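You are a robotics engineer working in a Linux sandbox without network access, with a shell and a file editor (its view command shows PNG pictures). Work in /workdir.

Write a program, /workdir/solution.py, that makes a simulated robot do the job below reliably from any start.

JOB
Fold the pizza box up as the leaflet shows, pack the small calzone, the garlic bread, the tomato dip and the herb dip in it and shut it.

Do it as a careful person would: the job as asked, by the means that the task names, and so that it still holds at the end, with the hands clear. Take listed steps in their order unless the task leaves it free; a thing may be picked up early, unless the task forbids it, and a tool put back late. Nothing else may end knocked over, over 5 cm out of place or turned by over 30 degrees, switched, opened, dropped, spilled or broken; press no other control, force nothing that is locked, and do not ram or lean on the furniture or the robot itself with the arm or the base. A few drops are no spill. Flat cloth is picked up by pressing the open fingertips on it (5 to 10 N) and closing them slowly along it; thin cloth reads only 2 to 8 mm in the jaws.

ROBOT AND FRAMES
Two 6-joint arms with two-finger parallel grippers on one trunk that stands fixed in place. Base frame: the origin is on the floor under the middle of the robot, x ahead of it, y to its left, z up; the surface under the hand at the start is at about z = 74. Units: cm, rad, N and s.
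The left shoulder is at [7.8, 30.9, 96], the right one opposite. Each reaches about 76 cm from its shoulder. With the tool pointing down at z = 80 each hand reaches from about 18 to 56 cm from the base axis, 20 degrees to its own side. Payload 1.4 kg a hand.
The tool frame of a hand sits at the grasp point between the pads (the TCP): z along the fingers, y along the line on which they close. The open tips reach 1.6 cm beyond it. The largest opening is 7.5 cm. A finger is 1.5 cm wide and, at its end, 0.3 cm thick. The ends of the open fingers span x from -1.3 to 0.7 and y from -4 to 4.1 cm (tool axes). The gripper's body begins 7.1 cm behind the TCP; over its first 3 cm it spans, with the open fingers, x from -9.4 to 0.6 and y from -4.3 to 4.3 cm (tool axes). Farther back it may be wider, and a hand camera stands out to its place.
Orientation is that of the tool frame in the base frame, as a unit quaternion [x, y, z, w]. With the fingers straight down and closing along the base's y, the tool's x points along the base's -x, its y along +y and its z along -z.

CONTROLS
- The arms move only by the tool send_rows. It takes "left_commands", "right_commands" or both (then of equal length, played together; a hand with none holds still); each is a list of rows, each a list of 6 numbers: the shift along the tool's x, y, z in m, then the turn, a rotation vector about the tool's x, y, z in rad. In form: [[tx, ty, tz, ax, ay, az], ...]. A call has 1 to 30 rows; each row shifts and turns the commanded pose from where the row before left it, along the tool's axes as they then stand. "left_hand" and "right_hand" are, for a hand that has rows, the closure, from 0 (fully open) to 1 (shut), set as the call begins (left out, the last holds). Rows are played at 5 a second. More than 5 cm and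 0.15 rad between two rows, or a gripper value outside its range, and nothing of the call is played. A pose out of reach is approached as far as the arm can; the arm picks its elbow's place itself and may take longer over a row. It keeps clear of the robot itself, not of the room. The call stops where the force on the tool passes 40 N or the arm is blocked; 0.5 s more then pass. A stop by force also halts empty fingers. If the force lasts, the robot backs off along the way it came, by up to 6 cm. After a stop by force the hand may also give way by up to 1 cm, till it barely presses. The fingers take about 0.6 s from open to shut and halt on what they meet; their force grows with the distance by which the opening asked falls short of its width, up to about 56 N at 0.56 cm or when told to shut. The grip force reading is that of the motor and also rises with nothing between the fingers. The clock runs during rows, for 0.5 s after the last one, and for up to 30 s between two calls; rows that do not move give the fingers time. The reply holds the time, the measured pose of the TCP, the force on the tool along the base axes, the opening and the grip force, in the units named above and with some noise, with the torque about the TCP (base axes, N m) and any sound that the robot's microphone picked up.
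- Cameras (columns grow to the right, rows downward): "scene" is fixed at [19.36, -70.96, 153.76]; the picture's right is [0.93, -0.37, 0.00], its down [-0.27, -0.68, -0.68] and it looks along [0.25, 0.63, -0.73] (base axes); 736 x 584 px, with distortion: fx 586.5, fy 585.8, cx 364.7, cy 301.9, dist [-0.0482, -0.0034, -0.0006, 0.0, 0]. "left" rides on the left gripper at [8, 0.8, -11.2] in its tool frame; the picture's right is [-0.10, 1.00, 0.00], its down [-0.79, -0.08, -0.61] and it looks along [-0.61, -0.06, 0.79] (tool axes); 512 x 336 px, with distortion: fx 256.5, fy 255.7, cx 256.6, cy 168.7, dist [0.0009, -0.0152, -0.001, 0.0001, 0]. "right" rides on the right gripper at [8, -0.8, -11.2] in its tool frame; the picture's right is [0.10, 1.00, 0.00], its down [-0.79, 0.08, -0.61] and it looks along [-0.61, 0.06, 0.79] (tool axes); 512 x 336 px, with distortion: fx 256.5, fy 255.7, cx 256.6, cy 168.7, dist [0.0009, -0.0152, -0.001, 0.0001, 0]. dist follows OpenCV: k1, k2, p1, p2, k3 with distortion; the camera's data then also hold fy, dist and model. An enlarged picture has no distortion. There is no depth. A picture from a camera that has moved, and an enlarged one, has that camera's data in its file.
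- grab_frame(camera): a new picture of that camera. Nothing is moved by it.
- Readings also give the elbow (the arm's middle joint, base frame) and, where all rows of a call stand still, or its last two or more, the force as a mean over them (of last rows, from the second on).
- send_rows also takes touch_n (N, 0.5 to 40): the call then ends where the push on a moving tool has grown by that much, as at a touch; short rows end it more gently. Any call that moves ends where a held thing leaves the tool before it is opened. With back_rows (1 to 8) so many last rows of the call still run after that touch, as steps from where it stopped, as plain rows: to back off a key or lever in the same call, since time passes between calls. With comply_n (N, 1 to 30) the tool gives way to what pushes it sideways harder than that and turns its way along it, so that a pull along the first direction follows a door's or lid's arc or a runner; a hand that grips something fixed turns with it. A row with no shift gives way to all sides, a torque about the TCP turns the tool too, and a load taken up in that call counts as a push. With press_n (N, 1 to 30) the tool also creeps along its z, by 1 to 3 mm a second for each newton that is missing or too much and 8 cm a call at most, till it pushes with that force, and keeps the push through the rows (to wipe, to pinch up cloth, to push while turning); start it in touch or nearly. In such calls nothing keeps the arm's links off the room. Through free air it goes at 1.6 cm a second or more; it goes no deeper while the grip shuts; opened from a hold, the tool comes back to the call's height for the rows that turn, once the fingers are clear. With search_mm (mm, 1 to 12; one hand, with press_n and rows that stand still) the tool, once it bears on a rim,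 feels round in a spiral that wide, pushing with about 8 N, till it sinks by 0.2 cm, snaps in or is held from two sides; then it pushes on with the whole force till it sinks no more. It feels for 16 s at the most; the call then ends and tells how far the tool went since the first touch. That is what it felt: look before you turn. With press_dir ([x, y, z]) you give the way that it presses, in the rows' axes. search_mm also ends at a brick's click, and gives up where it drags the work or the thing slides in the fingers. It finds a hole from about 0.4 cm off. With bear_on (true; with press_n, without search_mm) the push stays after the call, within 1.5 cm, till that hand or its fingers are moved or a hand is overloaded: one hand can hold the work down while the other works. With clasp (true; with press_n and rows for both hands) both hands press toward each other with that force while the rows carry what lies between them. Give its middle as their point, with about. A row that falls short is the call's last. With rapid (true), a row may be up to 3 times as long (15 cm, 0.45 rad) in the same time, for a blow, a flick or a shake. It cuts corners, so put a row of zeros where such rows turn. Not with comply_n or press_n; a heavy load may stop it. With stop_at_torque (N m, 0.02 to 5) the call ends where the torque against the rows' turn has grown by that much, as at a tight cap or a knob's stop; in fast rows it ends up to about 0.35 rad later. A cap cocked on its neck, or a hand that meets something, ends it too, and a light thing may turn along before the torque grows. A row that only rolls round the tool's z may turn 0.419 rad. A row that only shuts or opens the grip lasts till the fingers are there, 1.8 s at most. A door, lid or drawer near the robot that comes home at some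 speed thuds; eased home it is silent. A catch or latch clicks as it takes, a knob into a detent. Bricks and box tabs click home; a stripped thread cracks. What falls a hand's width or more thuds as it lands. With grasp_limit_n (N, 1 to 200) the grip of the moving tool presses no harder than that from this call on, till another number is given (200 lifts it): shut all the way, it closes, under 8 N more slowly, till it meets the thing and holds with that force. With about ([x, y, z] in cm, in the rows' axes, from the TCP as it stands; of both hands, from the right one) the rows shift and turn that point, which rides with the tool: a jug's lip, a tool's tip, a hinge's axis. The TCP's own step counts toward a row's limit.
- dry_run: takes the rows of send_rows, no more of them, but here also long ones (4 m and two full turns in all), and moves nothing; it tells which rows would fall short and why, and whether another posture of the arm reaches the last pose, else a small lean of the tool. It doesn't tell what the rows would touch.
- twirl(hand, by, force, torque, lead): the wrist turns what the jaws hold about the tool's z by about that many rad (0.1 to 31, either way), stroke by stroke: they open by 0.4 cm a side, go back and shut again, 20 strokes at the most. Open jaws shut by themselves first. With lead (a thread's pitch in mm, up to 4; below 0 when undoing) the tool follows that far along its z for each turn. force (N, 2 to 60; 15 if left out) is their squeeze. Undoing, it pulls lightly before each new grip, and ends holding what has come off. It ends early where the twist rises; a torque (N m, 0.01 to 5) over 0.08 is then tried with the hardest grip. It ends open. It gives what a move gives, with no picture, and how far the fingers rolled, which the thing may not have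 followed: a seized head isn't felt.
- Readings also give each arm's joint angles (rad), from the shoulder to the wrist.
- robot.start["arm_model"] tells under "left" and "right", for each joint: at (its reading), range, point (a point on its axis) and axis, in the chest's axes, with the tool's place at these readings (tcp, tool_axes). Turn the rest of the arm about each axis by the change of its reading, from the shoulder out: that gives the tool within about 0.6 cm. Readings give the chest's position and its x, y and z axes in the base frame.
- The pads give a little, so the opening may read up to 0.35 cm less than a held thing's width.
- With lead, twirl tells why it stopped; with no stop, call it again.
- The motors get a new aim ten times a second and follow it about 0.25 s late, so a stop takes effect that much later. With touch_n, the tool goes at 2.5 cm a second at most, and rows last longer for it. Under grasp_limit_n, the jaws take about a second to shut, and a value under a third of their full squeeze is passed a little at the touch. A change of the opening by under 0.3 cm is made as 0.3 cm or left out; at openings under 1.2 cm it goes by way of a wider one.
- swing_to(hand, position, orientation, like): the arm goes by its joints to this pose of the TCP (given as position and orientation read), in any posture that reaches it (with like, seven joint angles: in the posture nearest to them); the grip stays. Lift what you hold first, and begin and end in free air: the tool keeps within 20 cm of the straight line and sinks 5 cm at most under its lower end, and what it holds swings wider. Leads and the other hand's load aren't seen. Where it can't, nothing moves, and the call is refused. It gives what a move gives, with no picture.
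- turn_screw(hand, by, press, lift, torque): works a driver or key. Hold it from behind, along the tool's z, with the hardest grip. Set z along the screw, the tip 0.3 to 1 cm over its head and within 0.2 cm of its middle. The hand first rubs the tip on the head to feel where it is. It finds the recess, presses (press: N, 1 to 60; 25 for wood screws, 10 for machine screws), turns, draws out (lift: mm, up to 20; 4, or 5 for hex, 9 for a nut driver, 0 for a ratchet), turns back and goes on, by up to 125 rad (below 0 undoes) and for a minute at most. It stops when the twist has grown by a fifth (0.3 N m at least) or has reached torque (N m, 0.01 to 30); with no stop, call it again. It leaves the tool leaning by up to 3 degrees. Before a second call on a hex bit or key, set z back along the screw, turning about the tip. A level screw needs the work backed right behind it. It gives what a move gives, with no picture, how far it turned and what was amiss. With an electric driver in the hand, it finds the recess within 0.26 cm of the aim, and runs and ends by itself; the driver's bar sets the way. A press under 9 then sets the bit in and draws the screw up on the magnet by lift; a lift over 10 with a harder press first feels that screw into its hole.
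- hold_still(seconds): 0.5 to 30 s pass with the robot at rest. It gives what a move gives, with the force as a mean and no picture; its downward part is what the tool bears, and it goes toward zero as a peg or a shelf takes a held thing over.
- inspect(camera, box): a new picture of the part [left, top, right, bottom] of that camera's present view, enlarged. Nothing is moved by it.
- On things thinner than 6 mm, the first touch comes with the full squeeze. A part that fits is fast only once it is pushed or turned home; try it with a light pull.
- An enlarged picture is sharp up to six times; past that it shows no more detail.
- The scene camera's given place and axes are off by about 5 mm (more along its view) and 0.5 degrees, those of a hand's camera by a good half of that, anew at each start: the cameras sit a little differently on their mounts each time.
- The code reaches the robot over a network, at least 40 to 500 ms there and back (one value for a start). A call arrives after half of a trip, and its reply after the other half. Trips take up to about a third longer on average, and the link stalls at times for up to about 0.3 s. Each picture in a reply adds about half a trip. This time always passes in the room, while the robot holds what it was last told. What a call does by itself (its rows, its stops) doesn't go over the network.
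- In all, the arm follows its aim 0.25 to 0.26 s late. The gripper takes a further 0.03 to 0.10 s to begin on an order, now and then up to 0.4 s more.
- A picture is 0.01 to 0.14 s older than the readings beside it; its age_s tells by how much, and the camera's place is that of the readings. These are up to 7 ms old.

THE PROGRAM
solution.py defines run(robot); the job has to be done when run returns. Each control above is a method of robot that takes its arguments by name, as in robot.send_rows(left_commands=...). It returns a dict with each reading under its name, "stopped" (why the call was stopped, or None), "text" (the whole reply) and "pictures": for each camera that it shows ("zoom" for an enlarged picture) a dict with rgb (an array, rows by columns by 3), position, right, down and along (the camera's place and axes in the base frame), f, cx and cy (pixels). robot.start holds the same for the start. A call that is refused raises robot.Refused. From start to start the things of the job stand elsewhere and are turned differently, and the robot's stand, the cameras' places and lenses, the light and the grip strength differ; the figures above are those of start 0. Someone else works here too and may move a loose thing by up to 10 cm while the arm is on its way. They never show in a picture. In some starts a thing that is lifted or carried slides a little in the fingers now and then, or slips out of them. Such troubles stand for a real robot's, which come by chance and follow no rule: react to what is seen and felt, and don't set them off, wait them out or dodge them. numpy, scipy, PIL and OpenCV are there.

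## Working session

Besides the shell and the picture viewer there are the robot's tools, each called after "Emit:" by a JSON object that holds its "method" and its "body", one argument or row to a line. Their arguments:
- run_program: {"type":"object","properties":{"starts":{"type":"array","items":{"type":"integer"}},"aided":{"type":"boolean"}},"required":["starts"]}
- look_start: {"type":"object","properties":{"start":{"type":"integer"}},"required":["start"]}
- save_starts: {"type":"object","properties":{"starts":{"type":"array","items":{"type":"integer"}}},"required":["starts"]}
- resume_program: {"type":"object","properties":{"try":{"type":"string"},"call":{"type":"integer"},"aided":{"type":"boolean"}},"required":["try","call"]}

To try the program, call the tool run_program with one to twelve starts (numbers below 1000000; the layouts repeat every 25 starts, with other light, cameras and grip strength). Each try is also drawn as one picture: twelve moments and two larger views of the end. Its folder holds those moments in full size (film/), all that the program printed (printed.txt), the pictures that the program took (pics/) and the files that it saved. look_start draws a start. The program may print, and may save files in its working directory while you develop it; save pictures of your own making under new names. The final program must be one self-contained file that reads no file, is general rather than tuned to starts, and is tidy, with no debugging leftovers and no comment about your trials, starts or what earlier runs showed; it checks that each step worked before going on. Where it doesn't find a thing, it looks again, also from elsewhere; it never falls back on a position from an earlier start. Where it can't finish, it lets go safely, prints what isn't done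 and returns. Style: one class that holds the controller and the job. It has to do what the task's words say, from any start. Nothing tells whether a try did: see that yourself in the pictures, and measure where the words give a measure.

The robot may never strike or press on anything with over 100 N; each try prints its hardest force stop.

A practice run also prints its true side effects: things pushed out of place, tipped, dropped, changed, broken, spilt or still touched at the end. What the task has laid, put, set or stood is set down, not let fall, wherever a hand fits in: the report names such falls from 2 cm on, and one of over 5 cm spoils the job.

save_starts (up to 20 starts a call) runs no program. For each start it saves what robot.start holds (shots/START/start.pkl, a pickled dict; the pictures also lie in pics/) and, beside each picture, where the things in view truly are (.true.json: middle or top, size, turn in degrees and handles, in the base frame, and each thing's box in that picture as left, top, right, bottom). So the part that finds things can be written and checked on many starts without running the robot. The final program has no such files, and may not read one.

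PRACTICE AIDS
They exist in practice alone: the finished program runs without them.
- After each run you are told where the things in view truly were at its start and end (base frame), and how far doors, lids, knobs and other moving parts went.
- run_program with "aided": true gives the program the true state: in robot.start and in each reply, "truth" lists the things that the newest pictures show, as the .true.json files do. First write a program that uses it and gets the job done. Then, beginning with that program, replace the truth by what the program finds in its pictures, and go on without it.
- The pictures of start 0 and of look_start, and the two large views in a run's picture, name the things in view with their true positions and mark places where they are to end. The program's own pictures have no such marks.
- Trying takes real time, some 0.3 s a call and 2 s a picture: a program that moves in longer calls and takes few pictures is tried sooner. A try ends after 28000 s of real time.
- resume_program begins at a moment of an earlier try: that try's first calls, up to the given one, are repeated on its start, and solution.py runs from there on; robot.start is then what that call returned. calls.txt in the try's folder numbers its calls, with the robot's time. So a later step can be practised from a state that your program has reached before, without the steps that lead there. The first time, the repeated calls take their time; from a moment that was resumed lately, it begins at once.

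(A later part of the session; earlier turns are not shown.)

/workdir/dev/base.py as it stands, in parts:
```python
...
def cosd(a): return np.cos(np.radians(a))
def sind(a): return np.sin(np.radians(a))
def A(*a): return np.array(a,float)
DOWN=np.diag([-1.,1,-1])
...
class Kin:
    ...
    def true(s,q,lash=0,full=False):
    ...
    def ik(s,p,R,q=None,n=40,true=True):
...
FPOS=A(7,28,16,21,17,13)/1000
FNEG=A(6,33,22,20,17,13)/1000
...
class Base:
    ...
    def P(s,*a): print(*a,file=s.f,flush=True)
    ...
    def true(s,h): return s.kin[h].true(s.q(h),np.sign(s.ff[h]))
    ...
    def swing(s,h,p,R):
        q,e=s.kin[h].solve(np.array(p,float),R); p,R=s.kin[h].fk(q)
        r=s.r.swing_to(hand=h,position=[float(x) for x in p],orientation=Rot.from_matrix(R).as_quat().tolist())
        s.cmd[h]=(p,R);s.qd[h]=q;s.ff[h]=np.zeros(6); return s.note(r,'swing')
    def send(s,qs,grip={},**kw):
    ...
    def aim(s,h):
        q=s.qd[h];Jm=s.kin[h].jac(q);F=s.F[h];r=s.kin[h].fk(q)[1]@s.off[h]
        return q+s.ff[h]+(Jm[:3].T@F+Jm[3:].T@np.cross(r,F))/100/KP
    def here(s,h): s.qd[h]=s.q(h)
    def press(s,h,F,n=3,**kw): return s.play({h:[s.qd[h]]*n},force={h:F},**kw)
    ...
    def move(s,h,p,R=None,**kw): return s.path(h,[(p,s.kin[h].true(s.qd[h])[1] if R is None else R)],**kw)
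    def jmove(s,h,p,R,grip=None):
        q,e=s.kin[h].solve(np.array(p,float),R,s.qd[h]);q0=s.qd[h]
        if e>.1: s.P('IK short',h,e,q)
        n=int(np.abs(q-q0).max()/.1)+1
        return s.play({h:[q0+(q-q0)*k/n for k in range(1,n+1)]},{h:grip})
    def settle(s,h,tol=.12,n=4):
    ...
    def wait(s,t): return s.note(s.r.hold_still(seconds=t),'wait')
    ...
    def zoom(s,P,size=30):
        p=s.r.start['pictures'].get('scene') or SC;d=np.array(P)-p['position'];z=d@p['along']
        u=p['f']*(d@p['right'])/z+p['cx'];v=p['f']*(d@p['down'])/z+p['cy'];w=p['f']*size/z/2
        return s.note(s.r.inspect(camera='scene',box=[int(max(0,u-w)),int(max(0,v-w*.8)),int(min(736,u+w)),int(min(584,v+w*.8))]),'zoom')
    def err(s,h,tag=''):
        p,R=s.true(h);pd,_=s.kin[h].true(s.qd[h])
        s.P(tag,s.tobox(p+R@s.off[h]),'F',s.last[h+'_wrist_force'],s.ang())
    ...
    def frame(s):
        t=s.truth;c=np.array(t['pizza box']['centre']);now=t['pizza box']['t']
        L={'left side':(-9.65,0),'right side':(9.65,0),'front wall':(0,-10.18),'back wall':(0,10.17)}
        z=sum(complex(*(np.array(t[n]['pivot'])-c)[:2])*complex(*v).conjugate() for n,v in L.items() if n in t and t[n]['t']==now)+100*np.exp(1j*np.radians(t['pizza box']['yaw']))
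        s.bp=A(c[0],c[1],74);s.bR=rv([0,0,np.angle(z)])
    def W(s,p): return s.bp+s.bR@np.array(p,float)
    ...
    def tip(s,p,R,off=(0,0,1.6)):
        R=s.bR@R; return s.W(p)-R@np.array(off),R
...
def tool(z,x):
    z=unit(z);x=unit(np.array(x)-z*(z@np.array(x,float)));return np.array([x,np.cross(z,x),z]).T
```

```bash
cd /workdir && ls -la . dev runs && cat dev/base.py
```

```text
.:
total 56
drwxr-xr-x  8 agent agent  4096 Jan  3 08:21 .
drwxr-xr-x 22 root  root   4096 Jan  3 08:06 ..
drwxr-xr-x  2 agent agent  4096 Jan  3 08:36 dev
drwxr-xr-x  2 agent agent  4096 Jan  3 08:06 pics
drwxr-xr-x 13 agent agent  4096 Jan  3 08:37 runs
drwxr-xr-x 27 agent agent  4096 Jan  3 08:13 shots
-rw-r--r--  1 agent agent 16946 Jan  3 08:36 solution.py
drwxr-xr-x  3 agent agent  4096 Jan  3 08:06 start0
drwxr-xr-x  2 agent agent  4096 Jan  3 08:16 tmp

dev:
total 76
drwxr-xr-x 2 agent agent  4096 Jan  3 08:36 .
drwxr-xr-x 8 agent agent  4096 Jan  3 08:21 ..
-rw-r--r-- 1 agent agent 12435 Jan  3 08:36 base.py
-rw-r--r-- 1 agent agent  3754 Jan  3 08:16 base0.py
-rw-r--r-- 1 agent agent  1682 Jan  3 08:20 cal0.py
-rw-r--r-- 1 agent agent   662 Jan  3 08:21 cal1.py
-rw-r--r-- 1 agent agent  2501 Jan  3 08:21 cal_0.py
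-rw-r--r-- 1 agent agent  1304 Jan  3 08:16 cam.py
-rw-r--r-- 1 agent agent  1153 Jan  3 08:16 e1.py
-rw-r--r-- 1 agent agent  2010 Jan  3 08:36 e2.py
-rw-r--r-- 1 agent agent  4293 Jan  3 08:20 fit0.py
-rw-r--r-- 1 agent agent   351 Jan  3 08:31 keys.py
-rwxr-xr-x 1 agent agent   199 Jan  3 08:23 last.sh
-rw-r--r-- 1 agent agent   764 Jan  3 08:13 mont.py
-rw-r--r-- 1 agent agent  1016 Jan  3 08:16 poses.json

runs:
total 52
drwxr-xr-x 13 agent agent 4096 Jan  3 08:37 .
drwxr-xr-x  8 agent agent 4096 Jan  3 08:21 ..
drwxr-xr-x  4 agent agent 4096 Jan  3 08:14 003_start0
drwxr-xr-x  4 agent agent 4096 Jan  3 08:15 004_start0
drwxr-xr-x  4 agent agent 4096 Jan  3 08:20 005_start0
drwxr-xr-x  4 agent agent 4096 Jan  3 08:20 005_start25
drwxr-xr-x  4 agent agent 4096 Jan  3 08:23 006_start0
drwxr-xr-x  4 agent agent 4096 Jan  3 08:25 007_start0
drwxr-xr-x  4 agent agent 4096 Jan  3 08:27 008_start0
drwxr-xr-x  4 agent agent 4096 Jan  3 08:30 009_start0
drwxr-xr-x  4 agent agent 4096 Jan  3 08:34 010_start0
drwxr-xr-x  4 agent agent 4096 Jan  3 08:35 011_start0
drwxr-xr-x  4 agent agent 4096 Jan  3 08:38 012_start0
import numpy as np, pickle, cv2, time
from scipy.spatial.transform import Rotation as Rot
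np.set_printoptions(precision=2,suppress=True,linewidth=200)
def rv(v): return cv2.Rodrigues(np.asarray(v,float))[0]
def logR(R): return Rot.from_matrix(R).as_rotvec()
def rz(d): return rv([0,0,np.radians(d)])
def ry(d): return rv([0,np.radians(d),0])
def rx(d): return rv([np.radians(d),0,0])
def unit(v): v=np.asarray(v,float); return v/np.linalg.norm(v)
def sk(v): return np.array([[0,-v[2],v[1]],[v[2],0,-v[0]],[-v[1],v[0],0]])
def cosd(a): return np.cos(np.radians(a))
def sind(a): return np.sin(np.radians(a))
def A(*a): return np.array(a,float)
DOWN=np.diag([-1.,1,-1])
J=[0,1,3,4,5,6]
HANDS=('left','right')
FINGER=A((0,1.3,.3),(0,.5,.35),(-1.2,.5,.35),(0,-.5,.4),(-1.2,-.5,.4),(-2.4,-.5,.4),(-.1,-1.8,.65),(-1.8,-1.8,.65),(-3.5,-1.8,.65),
 (-.3,-3.2,.95),(-2.2,-3.2,.95),(-4,-3.2,.95),(-5.7,-3.5,.95),(-.5,-5,1.4),(-2.5,-5,1.4),(-4.5,-5,1.4),(-6.7,-4.7,1.4),(-8.8,-4.8,1.4))
PALM=A(*[(x,y,-7.5,1.7) for x in(-8,-5.6,-3.2,-.8) for y in(-3,0,3)],*[(-4.4,0,z,3.1) for z in(-10.5,-13.5,-16.5)],(-8.3,0,-10.5,2),(1,0,-11.7,1),(3.3,0,-11.7,1),(5.6,0,-11.7,1),(8.6,0,-11.7,2.4))
def hand_spheres(width):
    f=[np.c_[FINGER[:,0],k*(width/2+FINGER[:,2]*.8),FINGER[:,1],FINGER[:,2]] for k in(1,-1)]
    return np.vstack([PALM]+f)
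def gap(a,b): return (np.linalg.norm(a[:,None,:3]-b[None,:,:3],axis=2)-a[:,3:]-b[:,3]).min()
def gap_body(a):
    a=a[3:];return (np.linalg.norm(np.maximum(np.abs(a[:,:3]-[0,0,86])-[16.7,46,2],0),axis=1)-a[:,3]).min()
class Kin:
    PRIOR=np.r_[[.6,.6,.6,.012,.012,.03],np.tile([.15,.15,.15,.006,.006,.03],5),[.003,.003,.015,.015],[.003]*6,[.3]*3,[.006]*3]
    def __init__(s,m,chest=(0,0,96.)):
        s.at=np.array(m['at'])[J]; s.rng=np.array(m['range'])[J]
        s.pt=np.array(m['point'])[J]+chest; s.ax=np.array(m['axis'])[J]; s.ax/=np.linalg.norm(s.ax,axis=1)[:,None]
        s.p0=np.array(m['tcp'])+chest; s.R0=Rot.from_matrix(np.array(m['tool_axes']).T).as_matrix()
        s.x=np.zeros(52)
        refs=[A(1,0,0),s.pt[2]-s.pt[1],s.pt[3]-s.pt[2],s.ax[4],s.ax[5],s.R0[:,0]]
        refs=[A(1,0,0),A(0,0,1)]+refs[1:3]+[s.ax[3],s.ax[4]]
        s.fr=[]
        for a,r in zip(s.ax,refs):
            u=unit(r-a*(a@r)); s.fr.append(np.array([u,np.cross(a,u),a]).T)
    def chain(s,q,x=None):
        R=np.eye(3);t=np.zeros(3);F=[];P=[]
        for i in range(6):
            Ri=rv(s.ax[i]*(q[i]-s.at[i]))
            if x is not None:
                t=t+R@s.fr[i]@x[6*i:6*i+3]; Ri=rv(s.fr[i]@x[6*i+3:6*i+6])@Ri
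            F.append(R@s.fr[i]);P.append(R@s.pt[i]+t)
            t=t+R@(s.pt[i]-Ri@s.pt[i]);R=R@Ri
        return R@s.p0+t,R@s.R0,np.array(F),np.array(P)
    def jac(s,q):
        p,R,F,P=s.chain(q);a=F[:,:,2]
        return np.vstack([np.cross(a,p-P).T,a.T])
    def grav(s,q):
        p,R,F,P=s.chain(q)
        c=np.vstack([(P[1:5]+P[2:6])/2,(P[5]*2+p)/3]);m=A(1.3,1,.45,.4,.7)
        M=np.cumsum(m[::-1])[::-1][:4];C=np.cumsum((c*m[:,None])[::-1],0)[::-1][:4]
        d=C-M[:,None]*P[1:5];a=F[1:5,:,2]
        return .098*(-d[:,1]*a[:,0]+d[:,0]*a[:,1])
    def fk(s,q): return s.chain(q)[:2]
    def true(s,q,lash=0,full=False):
        g=s.grav(q);qq=q+np.r_[0,g*s.x[36:40],0]+lash*s.x[40:46]
        p,R,F,P=s.chain(qq,s.x)
        if not full: return p,R
        B=np.zeros((6,52))
        for i in range(6):
            B[:3,6*i:6*i+3]=F[i];B[:3,6*i+3:6*i+6]=-sk(p-P[i])@F[i];B[3:,6*i+3:6*i+6]=F[i]
        Jm=B[:,5:36:6];B[:,36:40]=Jm[:,1:5]*g;B[:,40:46]=Jm*lash
        B[:3,46:49]=R;B[3:,49:52]=R
        return p+R@s.x[46:49],R@rv(s.x[49:52]),B
    def spheres(s,q,width):
        p,R,F,P=s.chain(q,s.x);out=[]
        def rod(a,b,r,n): out.append(np.c_[np.linspace(a,b,n),np.full(n,r)])
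        ax=F[2][:,2];fore=rv(ax*.24)@unit(P[3]-P[2])
        rod(P[1],P[2],4.3,7);rod(P[2]-ax*1.5,P[2]+ax*1.5,5,2);rod(P[3]-fore*21,P[3]-fore*18,5,2);rod(P[3]-fore*15,P[3],3.8,6)
        rod(P[3]-ax*1.5,P[3]+ax*1.5,3.9,2)
        w=p+R@A(-4.4,0,-16.65);o=unit(P[4]-w)
        rod(w+o*4.5,w+o*7.5,3.8,2);rod((P[3]+P[4])/2,P[4],3.8,1)
        H=hand_spheres(width);out.append(np.c_[p+H[:,:3]@R.T,H[:,3]])
        return np.vstack(out)
    def ik(s,p,R,q=None,n=40,true=True):
        q=(s.at if q is None else np.array(q)).copy()
        W=np.array([1,1,1,15,15,15.])
        for i in range(n):
            pp,RR=s.true(q) if true else s.fk(q)
            e=np.r_[p-pp,logR(R@RR.T)]*W
            if np.linalg.norm(e)<1e-2: break
            Jw=s.jac(q)*W[:,None]
            d=np.linalg.solve(Jw.T@Jw+0.5*np.eye(6),Jw.T@e)
            d*=min(1,0.5/np.abs(d).max())
            q=np.clip(q+d,s.rng[:,0]+.03,s.rng[:,1]-.03)
        return q,np.linalg.norm(e)
    def solve(s,p,R,q=None):
        best=None
        az=np.arctan2(p[1]-s.pt[0,1],p[0]-s.pt[0,0])*s.ax[0,2]
        for q0 in ([] if q is None else [q])+[A(az,.6,1.4,.8,1.57,r) for r in(0,1.5,-1.5)]:
            r=s.ik(p,R,q0)
            if r[1]<.02: return r
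            if best is None or r[1]<best[1]: best=r
        return best
FPOS=A(7,28,16,21,17,13)/1000
FNEG=A(6,33,22,20,17,13)/1000
class Short(Exception): pass
def run(robot):
    b=Base(robot,CAL)
    try: main(b)
    except Short as e: b.P('SHORT',e);b.grab('scene')
    finally: b.save()
KP=A(80,80,80,10,10,10)
class Base:
    def __init__(s,robot,cal=None):
        s.r=robot; s.last=robot.start; s.log=[]; s.f=open('log.txt','w')
        s.am=robot.start.get('arm_model') or AM
        s.kin={h:Kin(s.am[h]) for h in HANDS}
        if cal:
            for h in HANDS: s.kin[h].x=np.array(cal[h])
        s.cmd={h:s.pose(h) for h in s.kin}
        s.qd={h:s.q(h) for h in HANDS}; s.ff={h:np.zeros(6) for h in HANDS}
        s.F={h:np.zeros(3) for h in HANDS};s.off={h:A(0,0,1.6) for h in HANDS};s.truth={}; s.note(robot.start,'start')
    def P(s,*a): print(*a,file=s.f,flush=True)
    def pose(s,h): return np.array(s.last[h+'_position']),Rot.from_quat(s.last[h+'_orientation']).as_matrix()
    def q(s,h): return np.array(s.last[h+'_joint angles'])[J]
    def true(s,h): return s.kin[h].true(s.q(h),np.sign(s.ff[h]))
    def note(s,r,kind):
        if 'left_position' in r: s.last=r
        for t in r.get('truth',[]): s.truth[t['name'].replace('pizza box ','')]=dict(t,t=s.last['time_s'])
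        s.log.append((kind,{h:(s.qd[h].copy(),s.ff[h].copy()) for h in HANDS},r))
        if r['stopped']: s.P('STOP',r['stopped'])
        for k in r:
            if k not in s.r.start and not any(w in k for w in('allow a turn','mean force','taken','times')): s.P('!!',k,r[k])
        return r
    def swing(s,h,p,R):
        q,e=s.kin[h].solve(np.array(p,float),R); p,R=s.kin[h].fk(q)
        r=s.r.swing_to(hand=h,position=[float(x) for x in p],orientation=Rot.from_matrix(R).as_quat().tolist())
        s.cmd[h]=(p,R);s.qd[h]=q;s.ff[h]=np.zeros(6); return s.note(r,'swing')
    def send(s,qs,grip={},**kw):
        seq={h:[s.kin[h].fk(np.clip(q,s.kin[h].rng[:,0]+.002,s.kin[h].rng[:,1]-.002)) for q in v] for h,v in qs.items()}
        n=max(len(v) for v in seq.values());rows={h:[] for h in seq}
        for i in range(n):
            st={};k=1
            for h in seq:
                p,R=s.cmd[h];p1,R1=seq[h][min(i,len(seq[h])-1)];w=logR(R.T@R1);st[h]=(p,R,p1-p,w);s.cmd[h]=(p1,R1)
                k=max(k,int(np.ceil(max(np.linalg.norm(p1-p)/4.9,np.linalg.norm(w)/.148))))
            for h,(p,R,d,w) in st.items():
                rows[h]+=[np.r_[(R@rv(w*j/k)).T@d/k/100,w/k].tolist() for j in range(k)]
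        for i in range(0,len(rows[h]),30):
            a={h+'_commands':v[i:i+30] for h,v in rows.items()}
            if sum(np.abs(np.array(v)*[100,100,100,20,20,20]).sum() for v in a.values())>12:
                d=s.r.dry_run(**a)
                if 'fall short' in d['text']: raise Short(d['text'])
            a.update({h+'_hand':float(g) for h,g in grip.items() if g is not None})
            r=s.note(s.r.send_rows(**a,**kw),'rows')
            if r['stopped'] or 'out of reach' in r['text']: raise Short('stopped')
        return r
    def aim(s,h):
        q=s.qd[h];Jm=s.kin[h].jac(q);F=s.F[h];r=s.kin[h].fk(q)[1]@s.off[h]
        return q+s.ff[h]+(Jm[:3].T@F+Jm[3:].T@np.cross(r,F))/100/KP
    def here(s,h): s.qd[h]=s.q(h)
    def press(s,h,F,n=3,**kw): return s.play({h:[s.qd[h]]*n},force={h:F},**kw)
    def play(s,qs,grip={},still=0,force={},band=.004,**kw):
        out={}
        w={h:s.last[h+'_grip_width'] if grip.get(h) is None else 7.5*(1-grip[h]) for h in HANDS}
        for i in range(max(map(len,qs.values()))):
            S=[s.kin[h].spheres(qs[h][min(i,len(qs[h])-1)] if h in qs else s.q(h),w[h]) for h in HANDS]
            if gap(*S)<.7: raise Short('arms %.1f row %d'%(gap(*S),i))
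        for h,v in qs.items():
            out[h]=[];F0=s.F[h];F1=F0 if force.get(h) is None else s.bR@np.array(force[h],float)
            for i,q in enumerate(v):
                d=q-s.qd[h];s.F[h]=F0+(F1-F0)*(i+1)/len(v)
                s.ff[h]=np.clip(s.ff[h]+d*(FPOS+FNEG)/band,-FNEG,FPOS)
                s.qd[h]=q;out[h].append(s.aim(h))
            out[h]+=out[h][-1:]*still
        return s.send(out,grip,**kw)
    def plan(s,h,poses,step=2.,astep=0.1):
        K=s.kin[h];q=s.qd[h];p,R=K.true(q);seq=[];worst=0
        for (p1,R1) in poses:
            p1=np.array(p1,float); w=logR(R.T@R1)
            n=max(1,int(np.ceil(max(np.linalg.norm(p1-p)/step,np.linalg.norm(w)/astep))))
            for k in range(1,n+1):
                q,e=K.ik(p+(p1-p)*k/n,R@rv(w*k/n),q);seq.append(q);worst=max(worst,e)
            p,R=p1,R1
        if worst>.1: s.P('IK short',h,worst,q)
        return seq
    def path(s,h,poses,step=2.,astep=0.1,grip=None,F=None,**kw): return s.play({h:s.plan(h,poses,step,astep)},{h:grip},force={h:F},**kw)
    def move(s,h,p,R=None,**kw): return s.path(h,[(p,s.kin[h].true(s.qd[h])[1] if R is None else R)],**kw)
    def jmove(s,h,p,R,grip=None):
        q,e=s.kin[h].solve(np.array(p,float),R,s.qd[h]);q0=s.qd[h]
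        if e>.1: s.P('IK short',h,e,q)
        n=int(np.abs(q-q0).max()/.1)+1
        return s.play({h:[q0+(q-q0)*k/n for k in range(1,n+1)]},{h:grip})
    def settle(s,h,tol=.12,n=4):
        for i in range(n):
            e=s.qd[h]-s.q(h);Jm=s.kin[h].jac(s.qd[h])
            if np.linalg.norm((Jm@e)[:3])<tol: break
            big=np.abs(e)*np.maximum(np.linalg.norm(Jm[:3],axis=0),10)>tol/2
            ff=s.ff[h]
            new=np.where(np.sign(e)==np.sign(ff),ff+e*.9,np.where(e>0,FPOS,-FNEG)*.85)
            s.ff[h]=np.where(big,new,ff)
            s.send({h:[s.aim(h)]})
        return i
    def grip(s,h,g,n=2,**kw): return s.send({h:[s.aim(h)]*n},{h:g},**kw)
    def wait(s,t): return s.note(s.r.hold_still(seconds=t),'wait')
    def grab(s,c): return s.note(s.r.grab_frame(camera=c),'grab')
    def zoom(s,P,size=30):
        p=s.r.start['pictures'].get('scene') or SC;d=np.array(P)-p['position'];z=d@p['along']
        u=p['f']*(d@p['right'])/z+p['cx'];v=p['f']*(d@p['down'])/z+p['cy'];w=p['f']*size/z/2
        return s.note(s.r.inspect(camera='scene',box=[int(max(0,u-w)),int(max(0,v-w*.8)),int(min(736,u+w)),int(min(584,v+w*.8))]),'zoom')
    def err(s,h,tag=''):
        p,R=s.true(h);pd,_=s.kin[h].true(s.qd[h])
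        s.P(tag,s.tobox(p+R@s.off[h]),'F',s.last[h+'_wrist_force'],s.ang())
    def ang(s):
        b=s.truth['pizza box']
        return ' '.join('%s=%.1f%s'%(''.join(w[0] for w in n.split()),t['now'],'' if t['t']==s.last['time_s'] else '?') for n,t in s.truth.items() if abs(t.get('now',0))>.5)+s.boxs()
    def boxs(s):
        b=s.truth['pizza box'];t=' box %s %.0f %.0f'%(b['centre'],b['yaw'],b['tilt'])
        if t==getattr(s,'_bs',''): return ''
        s._bs=t;return t
    def frame(s):
        t=s.truth;c=np.array(t['pizza box']['centre']);now=t['pizza box']['t']
        L={'left side':(-9.65,0),'right side':(9.65,0),'front wall':(0,-10.18),'back wall':(0,10.17)}
        z=sum(complex(*(np.array(t[n]['pivot'])-c)[:2])*complex(*v).conjugate() for n,v in L.items() if n in t and t[n]['t']==now)+100*np.exp(1j*np.radians(t['pizza box']['yaw']))
        s.bp=A(c[0],c[1],74);s.bR=rv([0,0,np.angle(z)])
    def W(s,p): return s.bp+s.bR@np.array(p,float)
    def tobox(s,p): return s.bR.T@(p-s.bp)
    def tip(s,p,R,off=(0,0,1.6)):
        R=s.bR@R; return s.W(p)-R@np.array(off),R
    def save(s): pickle.dump((s.r.start,s.log),open('log.pkl','wb'))
def tool(z,x):
    z=unit(z);x=unit(np.array(x)-z*(z@np.array(x,float)));return np.array([x,np.cross(z,x),z]).T
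```

```bash
cd /workdir && cat dev/e2.py && cat dev/cal_0.py | head -c 3000 && echo && cat dev/cam.py && cat dev/last.sh dev/mont.py
```

```text
U=A(0,0,1)
def main(b):
    b.frame()
    b.swing('left',[32,30,92],DOWN); b.swing('right',[30,-30,92],DOWN)
    RL=tool([.1,-.8,-1],[-1,0,0])
    b.jmove('left',*b.tip([1,8,6],RL),grip=1)
    b.move('left',*b.tip([1,8,1.5],RL));b.move('left',*b.tip([1,8,0.2],RL),step=.5)
    b.here('left')
    b.press('left',[0,0,-12])
    h='right';name='left side';E=A(-14.5,-7,0);d=A(1,0,0);r=4.7;H=E+d*4.85+.13*U
    for tilt,Fx,n,amax in ((8,3,4,40),(8,5,4,40),(8,5,2,40),(15,4,3,40),(4,4,3,40)):
        b.frame();b.P(tilt,Fx,n)
        R=tool(d*sind(tilt)-U*cosd(tilt),[0,-1,0] if d[0] else [-1,0,0])
        off=b.off[h]=A(0,-3.9*np.sign(R[:,1]@d),1.6)
        b.jmove(h,*b.tip(E-.5*d+6*U,R,off),grip=0)
        b.move(h,*b.tip(E-.5*d+U,R,off)); b.settle(h)
        b.move(h,*b.tip(E-.5*d+.1*U,R,off),step=.4); b.err(h,'down')
        b.move(h,*b.tip(E+.1*d+.05*U,R,off),step=.15,F=Fx*d,band=.02); b.err(h,'push')
        qs=[];K=b.kin[h];out=[]
        for a in np.linspace(0,amax,n+1)[1:]:
            u=-d*cosd(a)+U*sind(a)
            q=K.ik(*b.tip(H+r*u,R,off),b.qd[h])[0]
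            b.ff[h]=np.clip(b.ff[h]+(q-b.qd[h])*(FPOS+FNEG)/.004,-FNEG,FPOS);b.qd[h]=q;b.F[h]=b.bR@(-u*Fx);out.append(b.aim(h))
        b.send({h:out});b.err(h,'lift')
        b.move(h,*b.tip(E-1*d+4*U,R,off),F=[0,0,0],step=.5);b.err(h,'back')
        if b.truth[name]['now']>8: break
    else: return
    b.wait(5);b.err(h,'wait')
    b.zoom(b.W(E),24)
    R=tool(d*sind(30)-U*cosd(30),[0,-1,0]);off=b.off[h]=A(0,0,1.6)
    b.move(h,*b.tip(E-2*d+5*U,R,off),grip=1)
    b.move(h,*b.tip(E-1*d+.6*U,R,off));b.settle(h)
    def at(a,r=3.4): return H+r*(-d*cosd(a)+U*sind(a))-.4*(d*sind(a)+U*cosd(a))
    a0=18
    for a in (40,60,20,90,40,120,70,150,100):
        b.path(h,[b.tip(at(x),R,off) for x in np.linspace(a0,a,int(abs(a-a0)/10)+2)],step=.6); b.err(h,'a%d'%a)
        if a in(150,) : b.zoom(b.W([-10,-2,2]),35)
        if a0-a>25: b.wait(10);b.err(h,'wait')
        a0=a
    b.wait(30);b.err(h,'wait')
    b.zoom(b.W([-10,-2,2]),35)
CAL= {'left': [1.16991, -0.30832, -0.10886, 0.00204, 0.0101, -0.00667, 0.00603, -0.03541, 0.02419, 0.00019, -0.00106, 0.00734, -0.19704, 0.0189, 0.02419, -0.00294, -0.00065, -0.01262, -0.09409, -0.05814, 0.02437, 0.00314, 0.00362, 0.04602, 0.0242, 0.07957, 0.07153, 0.00319, 9e-05, -0.00715, 0.07127, 0.00236, -0.01959, -0.0003, 8e-05, 0.02631, 0.00108, 0.00144, 0.01153, -0.00441, -0.0019, -0.00047, 0.00325, 8e-05, -0.0022, -0.00021, -0.04261, -0.16207, 0.07833, -0.0014, 0.00175, -0.00077], 'right': [0.10461, -0.05213, -0.08317, -0.00139, -0.01002, 0.00018, -0.00527, -0.09945, -0.00866, 3e-05, -0.00406, -0.00516, -0.00818, -0.00691, -0.00863, -0.00252, 0.00136, 0.00214, -0.1722, 0.01329, -0.00866, 0.00328, 0.00454, -0.01128, -0.00949, 0.03218, -0.0077, -0.00056, -0.00377, -0.016, -0.00764, 0.01141, 0.08351, -0.00058, -0.00053, 0.01783, 0.00089, -7e-05,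 0.01159, 0.01152, -0.00206, -0.00151, -0.00029, -0.00033, -0.00173, -0.00097, -0.54801, -0.26114, 0.33411, -0.00219, -0.00202, 0.00117]}
AM= {'left': {'at': [-0.48258, 0.41713, 0.0, 1.42192, 1.28055, 1.57359, -0.4674], 'range': [[-2.58309, 3.01942], [-1.53589, 2.05949], [0.0, 0.0], [0.03491, 3.05433], [-1.53589, 1.53589], [0.03491, 3.10669], [-2.05949, 2.05949]], 'point': [[6.0, 30.0, -4.09], [7.77, 30.93, 0.0], [7.77, 30.93, 0.0], [17.25, 35.89, 24.14], [39.58, 47.59, 23.43], [43.22, 49.5, 16.11], [39.79, 47.71, 12.5]], 'axis': [[0.0, 0.0, -1.0], [-0.4641, 0.8858, 0.0], [0.0, 0.0, 0.0], [-0.4641, 0.8858, 0.0], [-0.4641, 0.8858, 0.0], [0.8856, 0.464, 0.0219], [-0.0181, -0.0126, 0.9998]], 'slides': [False, False, False, False, False, False, False], 'tcp': [35.63, 47.81, -0.68], 'tool_axes': [[-0.9997, -0.0151, -0.0183], [-0.0153, 0.9998, 0.0124], [0.0181, 0.0126, -0.9998]]}, 'right': {'at': [0.47874, 0.17314, 0.0, 1.46067, 1.4933, 1.55247, 0.46688], 'range': [[-2.58309, 3.01942], [-1.53589, 2.05949], [0.0, 0.0], [0.03491, 3.05433], [-1.53589, 1.53589], [0.03491, 3.10669], [-2.05949, 2.05949]], 'point': [[6.0, -30.0, -4.09], [7.77, -29.08, 0.0], [7.77, -29.08, 0.0], [11.81, -26.98, 26.01], [33.85, -15.54, 30.45], [37.45, -13.68, 23.11], [33.96, -15.42, 19.52]], 'axis': [[0.0, 0.0, 1.0], [-0.4606, 0.8876, 0.0], [0.0, 0.0, 0.0], [-0.4606, 0.8876, 0.0], [-0.4606, 0.8876, 0.0], [-0.8875, -0.4606, -0.0144], [0.0043, 0.023, -0.9997]], 'slides': [False, False, False, False, False, False, False], 'tcp': [29.62, -15.17, 6.4], 'tool_axes': [[-0.9999, -0.0119, -0.0046], [-0.012, 0.9997, 0.0229], [0.0043, 0.023, -0.9997]]}}

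import numpy as np, cv2
def project(p,P):
    d=np.asarray(P,float)-p['position']
    z=d@p['along']; x=d@p['right']/z; y=d@p['down']/z
    if 'dist' in p:
        k1,k2,p1,p2,k3=p['dist']; r2=x*x+y*y
        s=1+k1*r2+k2*r2*r2+k3*r2**3
        x,y=x*s+2*p1*x*y+p2*(r2+2*x*x), y*s+p1*(r2+2*y*y)+2*p2*x*y
    return np.stack([p['f']*x+p['cx'],p.get('fy',p['f'])*y+p['cy']],-1)
def ray(p,uv):
    uv=np.asarray(uv,float).reshape(-1,1,2)
    K=np.array([[p['f'],0,p['cx']],[0,p.get('fy',p['f']),p['cy']],[0,0,1]])
    xy=cv2.undistortPoints(uv,K,np.array(p.get('dist',np.zeros(5)),float)).reshape(-1,2)
    return xy[:,:1]*p['right']+xy[:,1:]*p['down']+p['along']
def on_z(p,uv,z):
    r=ray(p,uv); return p['position']+r*((z-p['position'][2])/r[:,2:])
def ortho(pics,P):
    acc=np.zeros(P.shape[:2]+(3,),np.uint8)
    for p in pics:
        uv=project(p,P).astype(np.float32); h,w=p['rgb'].shape[:2]
        ok=(uv[...,0]>1)&(uv[...,0]<w-2)&(uv[...,1]>1)&(uv[...,1]<h-2)
        im=cv2.remap(p['rgb'],uv[...,0],uv[...,1],cv2.INTER_LINEAR)
        acc[ok]=im[ok]
    return acc
def loadpic(f):
    import json
    from PIL import Image
    d=json.load(open(f[:-4]+'.json'))
    for k in ('position','right','down','along'): d[k]=np.array(d[k])
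    d['rgb']=np.array(Image.open(f).convert('RGB')); return d
#!/bin/bash
# usage: last.sh cols width [glob]
d=$(ls -d /workdir/runs/* | tail -1); echo $d
python3 /workdir/dev/mont.py /workdir/tmp/m.jpg ${1:-4} ${2:-400} $(ls $d/pics/*${3}.png | grep -v /000_)
import sys, numpy as np
from PIL import Image, ImageDraw
def mont(files, out, cols, w=None, labels=None):
    ims=[Image.open(f).convert('RGB') if isinstance(f,str) else Image.fromarray(f) for f in files]
    if w: ims=[i.resize((w,int(i.height*w/i.width)),Image.LANCZOS) for i in ims]
    W=max(i.width for i in ims);H=max(i.height for i in ims)
    rows=(len(ims)+cols-1)//cols
    M=Image.new('RGB',(W*cols,H*rows))
    for k,i in enumerate(ims):
        if labels: ImageDraw.Draw(i).text((3,3),str(labels[k]),fill=(255,255,0))
        M.paste(i,((k%cols)*W,(k//cols)*H))
    M.save(out)
if __name__=='__main__':
    out=sys.argv[1];cols=int(sys.argv[2]);w=int(sys.argv[3]);f=sys.argv[4:]
    mont(f,out,cols,w or None,['/'.join(x.split('/')[-3:]) for x in f])
```

View /workdir/start0/pics/000_scene.png

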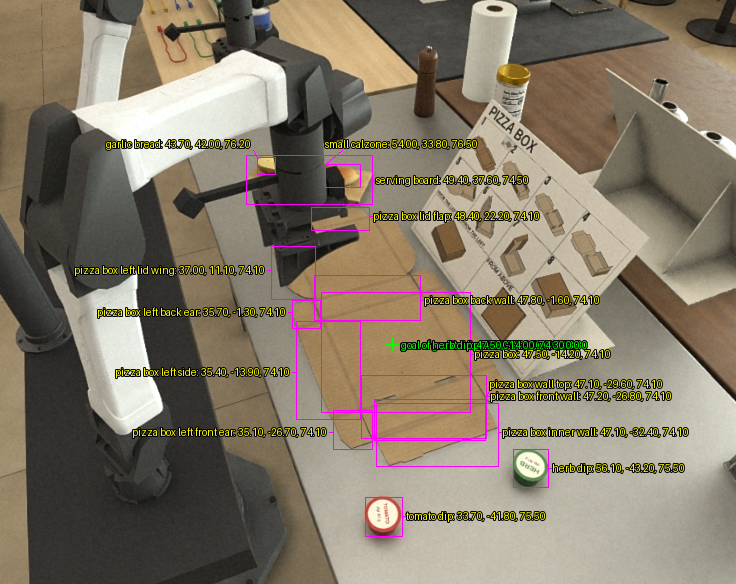

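```bash
cd /workdir && cat > dev/e2.py <<'E'
U=A(0,0,1)
def main(b):
    b.frame()
    b.swing('left',[32,30,92],DOWN); b.swing('right',[36,-36,92],DOWN)
    RL=tool([.1,-.8,-1],[-1,0,0])
    b.jmove('left',*b.tip([0,4,6],RL),grip=1)
    b.move('left',*b.tip([0,4,1.5],RL));b.move('left',*b.tip([0,4,0.2],RL),step=.5)
    b.here('left')
    b.press('left',[0,0,-12])
    h='right';E=A(0,-20.4,0);d=A(0,1,0);r=8.3;H=E+d*8.5+.13*U
    for tilt,Fx,n,amax in ((15,3,3,20),(15,3,4,40),(25,3,5,60),(25,3,5,60)):
        b.frame();b.P(tilt,Fx,n)
        R=tool(d*sind(tilt)-U*cosd(tilt),[0,-1,0] if d[0] else [-1,0,0])
        off=b.off[h]=A(0,-3.9*np.sign(R[:,1]@d),1.6)
        b.jmove(h,*b.tip(E-.5*d+6*U,R,off),grip=0)
        b.move(h,*b.tip(E-.5*d+U,R,off)); b.settle(h)
        b.move(h,*b.tip(E-.5*d+.1*U,R,off),step=.4); b.err(h,'down')
        b.move(h,*b.tip(E+.1*d+.05*U,R,off),step=.15,F=Fx*d,band=.02); b.err(h,'push')
        qs=[];K=b.kin[h];out=[]
        for a in np.linspace(0,amax,n+1)[1:]:
            u=-d*cosd(a)+U*sind(a)
            q=K.ik(*b.tip(H+r*u,R,off),b.qd[h])[0]
            b.ff[h]=np.clip(b.ff[h]+(q-b.qd[h])*(FPOS+FNEG)/.004,-FNEG,FPOS);b.qd[h]=q;b.F[h]=b.bR@(-u*Fx);out.append(b.aim(h))
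        b.send({h:out});b.err(h,'lift')
        b.wait(.5);b.err(h,'wait')
        b.zoom(b.W(E),24)
        b.move(h,*b.tip(E-1*d+7*U,R,off),F=[0,0,0],step=1);b.err(h,'back')
E
cat dev/base.py dev/cal_0.py dev/e2.py > solution.py; python3 -c "
import json
for t in json.load(open('shots/0/pics/000_scene.true.json')): print(t)" | cut -c1-420 | head -8
```

```text
time_s
things
```

Emit:
{"method": "run_program", "body": {
  "starts": [0],
  "aided": true
}}

```text
start 0: the program ran to its end; ended at 65 s after 60 calls; force stops 0; side effects: pz box is still touched; picture: runs/013_start0/film.png
truly, at the start (base frame, cm): pizza box middle [47.5, -14.2, 74.1], turned -1.0 degrees; small calzone middle [54.0, 33.8, 76.5], turned 142.0 degrees; pizza box inside top [47.5, -14.0, 74.3], turned -1.0 degrees; garlic bread middle [43.7, 42.0, 76.2], turned 142.0 degrees; tomato dip middle [33.7, -41.8, 75.5], turned -107.0 degrees; herb dip middle [56.1, -43.2, 75.5], turned 125.0 degrees; serving board middle [49.4, 37.6, 74.5], turned 52.0 degrees; pizza box left side middle [35.4, -13.9, 74.1], turned to 0.0 degrees (shut 90.0, open 0.0); pizza box left front ear middle [35.1, -26.7, 74.1], turned to -0.0 degrees (shut 90.0, open 0.0); pizza box left back ear middle [35.7, -1.3, 74.1], turned to 0.0 degrees (shut 90.0, open 0.0); pizza box lid flap middle [48.4, 22.2, 74.1], turned to 0.0 degrees (shut 90.0, open 0.0); pizza box front wall middle [47.2, -26.8, 74.1], turned to -0.0 degrees (shut 90.0, open 0.0); pizza box back wall middle [47.8, -1.6, 74.1], turned to -0.0 degrees (shut 90.0, open 0.0); pizza box wall top middle [47.1, -29.6, 74.1], turned to -0.0 degrees (shut 90.0, open 0.0); pizza box inner wall middle [47.1, -32.4, 74.1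], turned to 0.0 degrees (shut 90.0, open 0.0); pizza box left lid wing middle [37.0, 11.1, 74.1], turned to 0.0 degrees (shut 90.0, open 0.0)
truly, at the end (base frame, cm): pizza box middle [47.5, -14.2, 74.1], turned -1.0 degrees; small calzone middle [54.0, 33.8, 76.5], turned 142.0 degrees; pizza box inside top [47.5, -14.0, 74.3], turned -1.0 degrees; garlic bread middle [43.7, 42.0, 76.2], turned 142.0 degrees; tomato dip middle [33.7, -41.8, 75.5], turned -107.0 degrees; herb dip middle [56.1, -43.2, 75.5], turned 125.0 degrees; pizza box back wall middle [47.8, -1.6, 74.1], turned to 0.0 degrees (shut 90.0, open 0.0); pizza box inner wall middle [47.1, -32.1, 76.1], turned to 0.4 degrees (shut 90.0, open 0.0); pizza box wall top middle [47.1, -29.5, 75.4], turned to 0.1 degrees (shut 90.0, open 0.0); pizza box front wall middle [47.2, -26.7, 74.7], turned to 13.6 degrees (shut 90.0, open 0.0); pizza box left side middle [35.4, -13.9, 74.2], turned to 0.0 degrees (shut 90.0, open 0.0); pizza box right side middle [59.6, -14.5, 74.2], turned to 0.0 degrees (shut 90.0, open 0.0); pizza box right back ear middle [59.9, -1.9, 74.2], turned to 0.0 degrees (shut 90.0, open 0.0); pizza box right front ear middle [59.3, -27.2, 74.2], turned to 0.0 degrees (shut 90.0, open 0.0); pizza box left front ear middle [35.1, -26.6, 74.2], turned to 0.0 degrees (shut 90.0, open 0.0); pizza box lid middle [48.1, 10.5, 74.1], turned to -0.0 degrees (shut 90.0, open 0.0)
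truly, parts that move: pizza box left side turns from 90 (shut) to 0 (open) degrees: 0 at the start, 0 to 0 on the way, 0 at the end; pizza box left front ear turns from 90 (shut) to 0 (open) degrees: -0 at the start, -0 to -0 on the way, 0 at the end; pizza box left back ear turns from 90 (shut) to 0 (open) degrees: 0 at the start, 0 to 0 on the way, 0 at the end; pizza box lid flap turns from 90 (shut) to 0 (open) degrees: 0 at the start, 0 to 0 on the way, 0 at the end; pizza box front wall turns from 90 (shut) to 0 (open) degrees: -0 at the start, -0 to 36 on the way, 13.6 at the end; pizza box back wall turns from 90 (shut) to 0 (open) degrees: -0 at the start, -0 to -0 on the way, 0 at the end; pizza box wall top turns from 90 (shut) to 0 (open) degrees: -0 at the start, -0 to 10.6 on the way, 0.1 at the end; pizza box inner wall turns from 90 (shut) to 0 (open) degrees: 0 at the start, 0 to 9.4 on the way, 0.4 at the end
```

```bash
cd /workdir && d=$(ls -d runs/* | tail -1); cat $d/log.txt; dev/last.sh 4 400
```

```text
15 3 3
down [ -0.1  -20.97   0.36] F [0.0, -0.5, 0.8]  box [47.5, -14.2, 74.1] -1 0
push [ -0.02 -20.22   0.05] F [-0.1, -3.6, 1.0] 
lift [ -0.06 -19.89   2.37] F [-0.1, -4.4, 0.0] fw=7.9 wt=5.0 iw=4.4
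wait [ -0.06 -19.89   2.37] F [0.0, -4.0, -0.5] fw=8.0 wt=5.0 iw=4.4
back [  0.07 -21.05   6.73] F [0.0, 0.7, -0.6] iw=0.7
15 3 4
down [ -0.12 -20.95   0.24] F [0.9, -0.1, 1.2] iw=0.7
push [ -0.06 -20.23   0.05] F [0.6, -2.4, 3.4] 
lift [ -0.06 -17.3    4.81] F [-0.5, 0.5, -0.2] 
wait [ -0.16 -17.27   4.83] F [-0.2, -0.2, -1.2] 
back [ -0.14 -21.26   6.49] F [0.2, -0.1, -1.8] 
25 3 5
down [ -0.13 -20.84   0.22] F [-0.7, 0.2, -0.2] 
push [ -0.11 -20.66   0.1 ] F [3.7, -5.4, 5.8] 
lift [  0.1  -15.34   6.63] F [0.3, 0.4, -1.4] fw=0.6 wt=1.3 iw=0.9
wait [ -0.03 -15.3    6.67] F [0.1, -0.3, -0.7] fw=0.6 wt=1.3 iw=0.9
back [  0.17 -21.39   7.1 ] F [-3.7, 0.8, 0.0] fw=0.6 wt=1.3 iw=0.9
25 3 5
down [ -0.21 -20.91   0.2 ] F [-0.5, 0.5, 1.3] fw=0.6 wt=1.3 iw=0.9
push [ -0.21 -20.19   0.11] F [0.5, -3.4, 0.6] wt=0.9 iw=0.9
lift [ -0.   -16.87   6.61] F [0.1, -3.3, -0.9] fw=35.5 wt=10.6 iw=9.4
wait [ -0.02 -16.78   6.61] F [0.4, -2.5, 0.3] fw=36.0 wt=10.5 iw=9.3
back [  0.03 -21.45   7.14] F [-3.9, 1.2, 0.8] fw=13.6
/workdir/runs/013_start0
```

View /workdir/tmp/m.jpg

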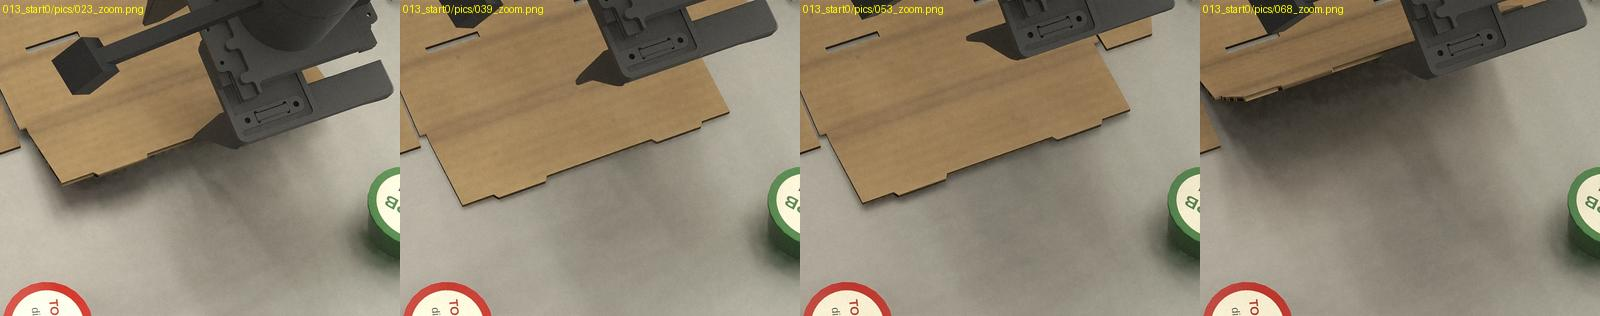

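```bash
cd /workdir && cat runs/013_start0/calls.txt | tail -8 | cut -c1-150; ls runs/013_start0/pics
```

```text
53 57.2 s send_rows
54 59.1 s send_rows
55 59.2 s dry_run
56 60.9 s send_rows
57 62.1 s hold_still
58 62.3 s inspect
59 62.5 s dry_run
60 64.4 s send_rows
000_left.json
000_left.png
000_right.json
000_right.png
000_scene.json
000_scene.png
023_zoom.json
023_zoom.png
039_zoom.json
039_zoom.png
053_zoom.json
053_zoom.png
068_zoom.json
068_zoom.png
```

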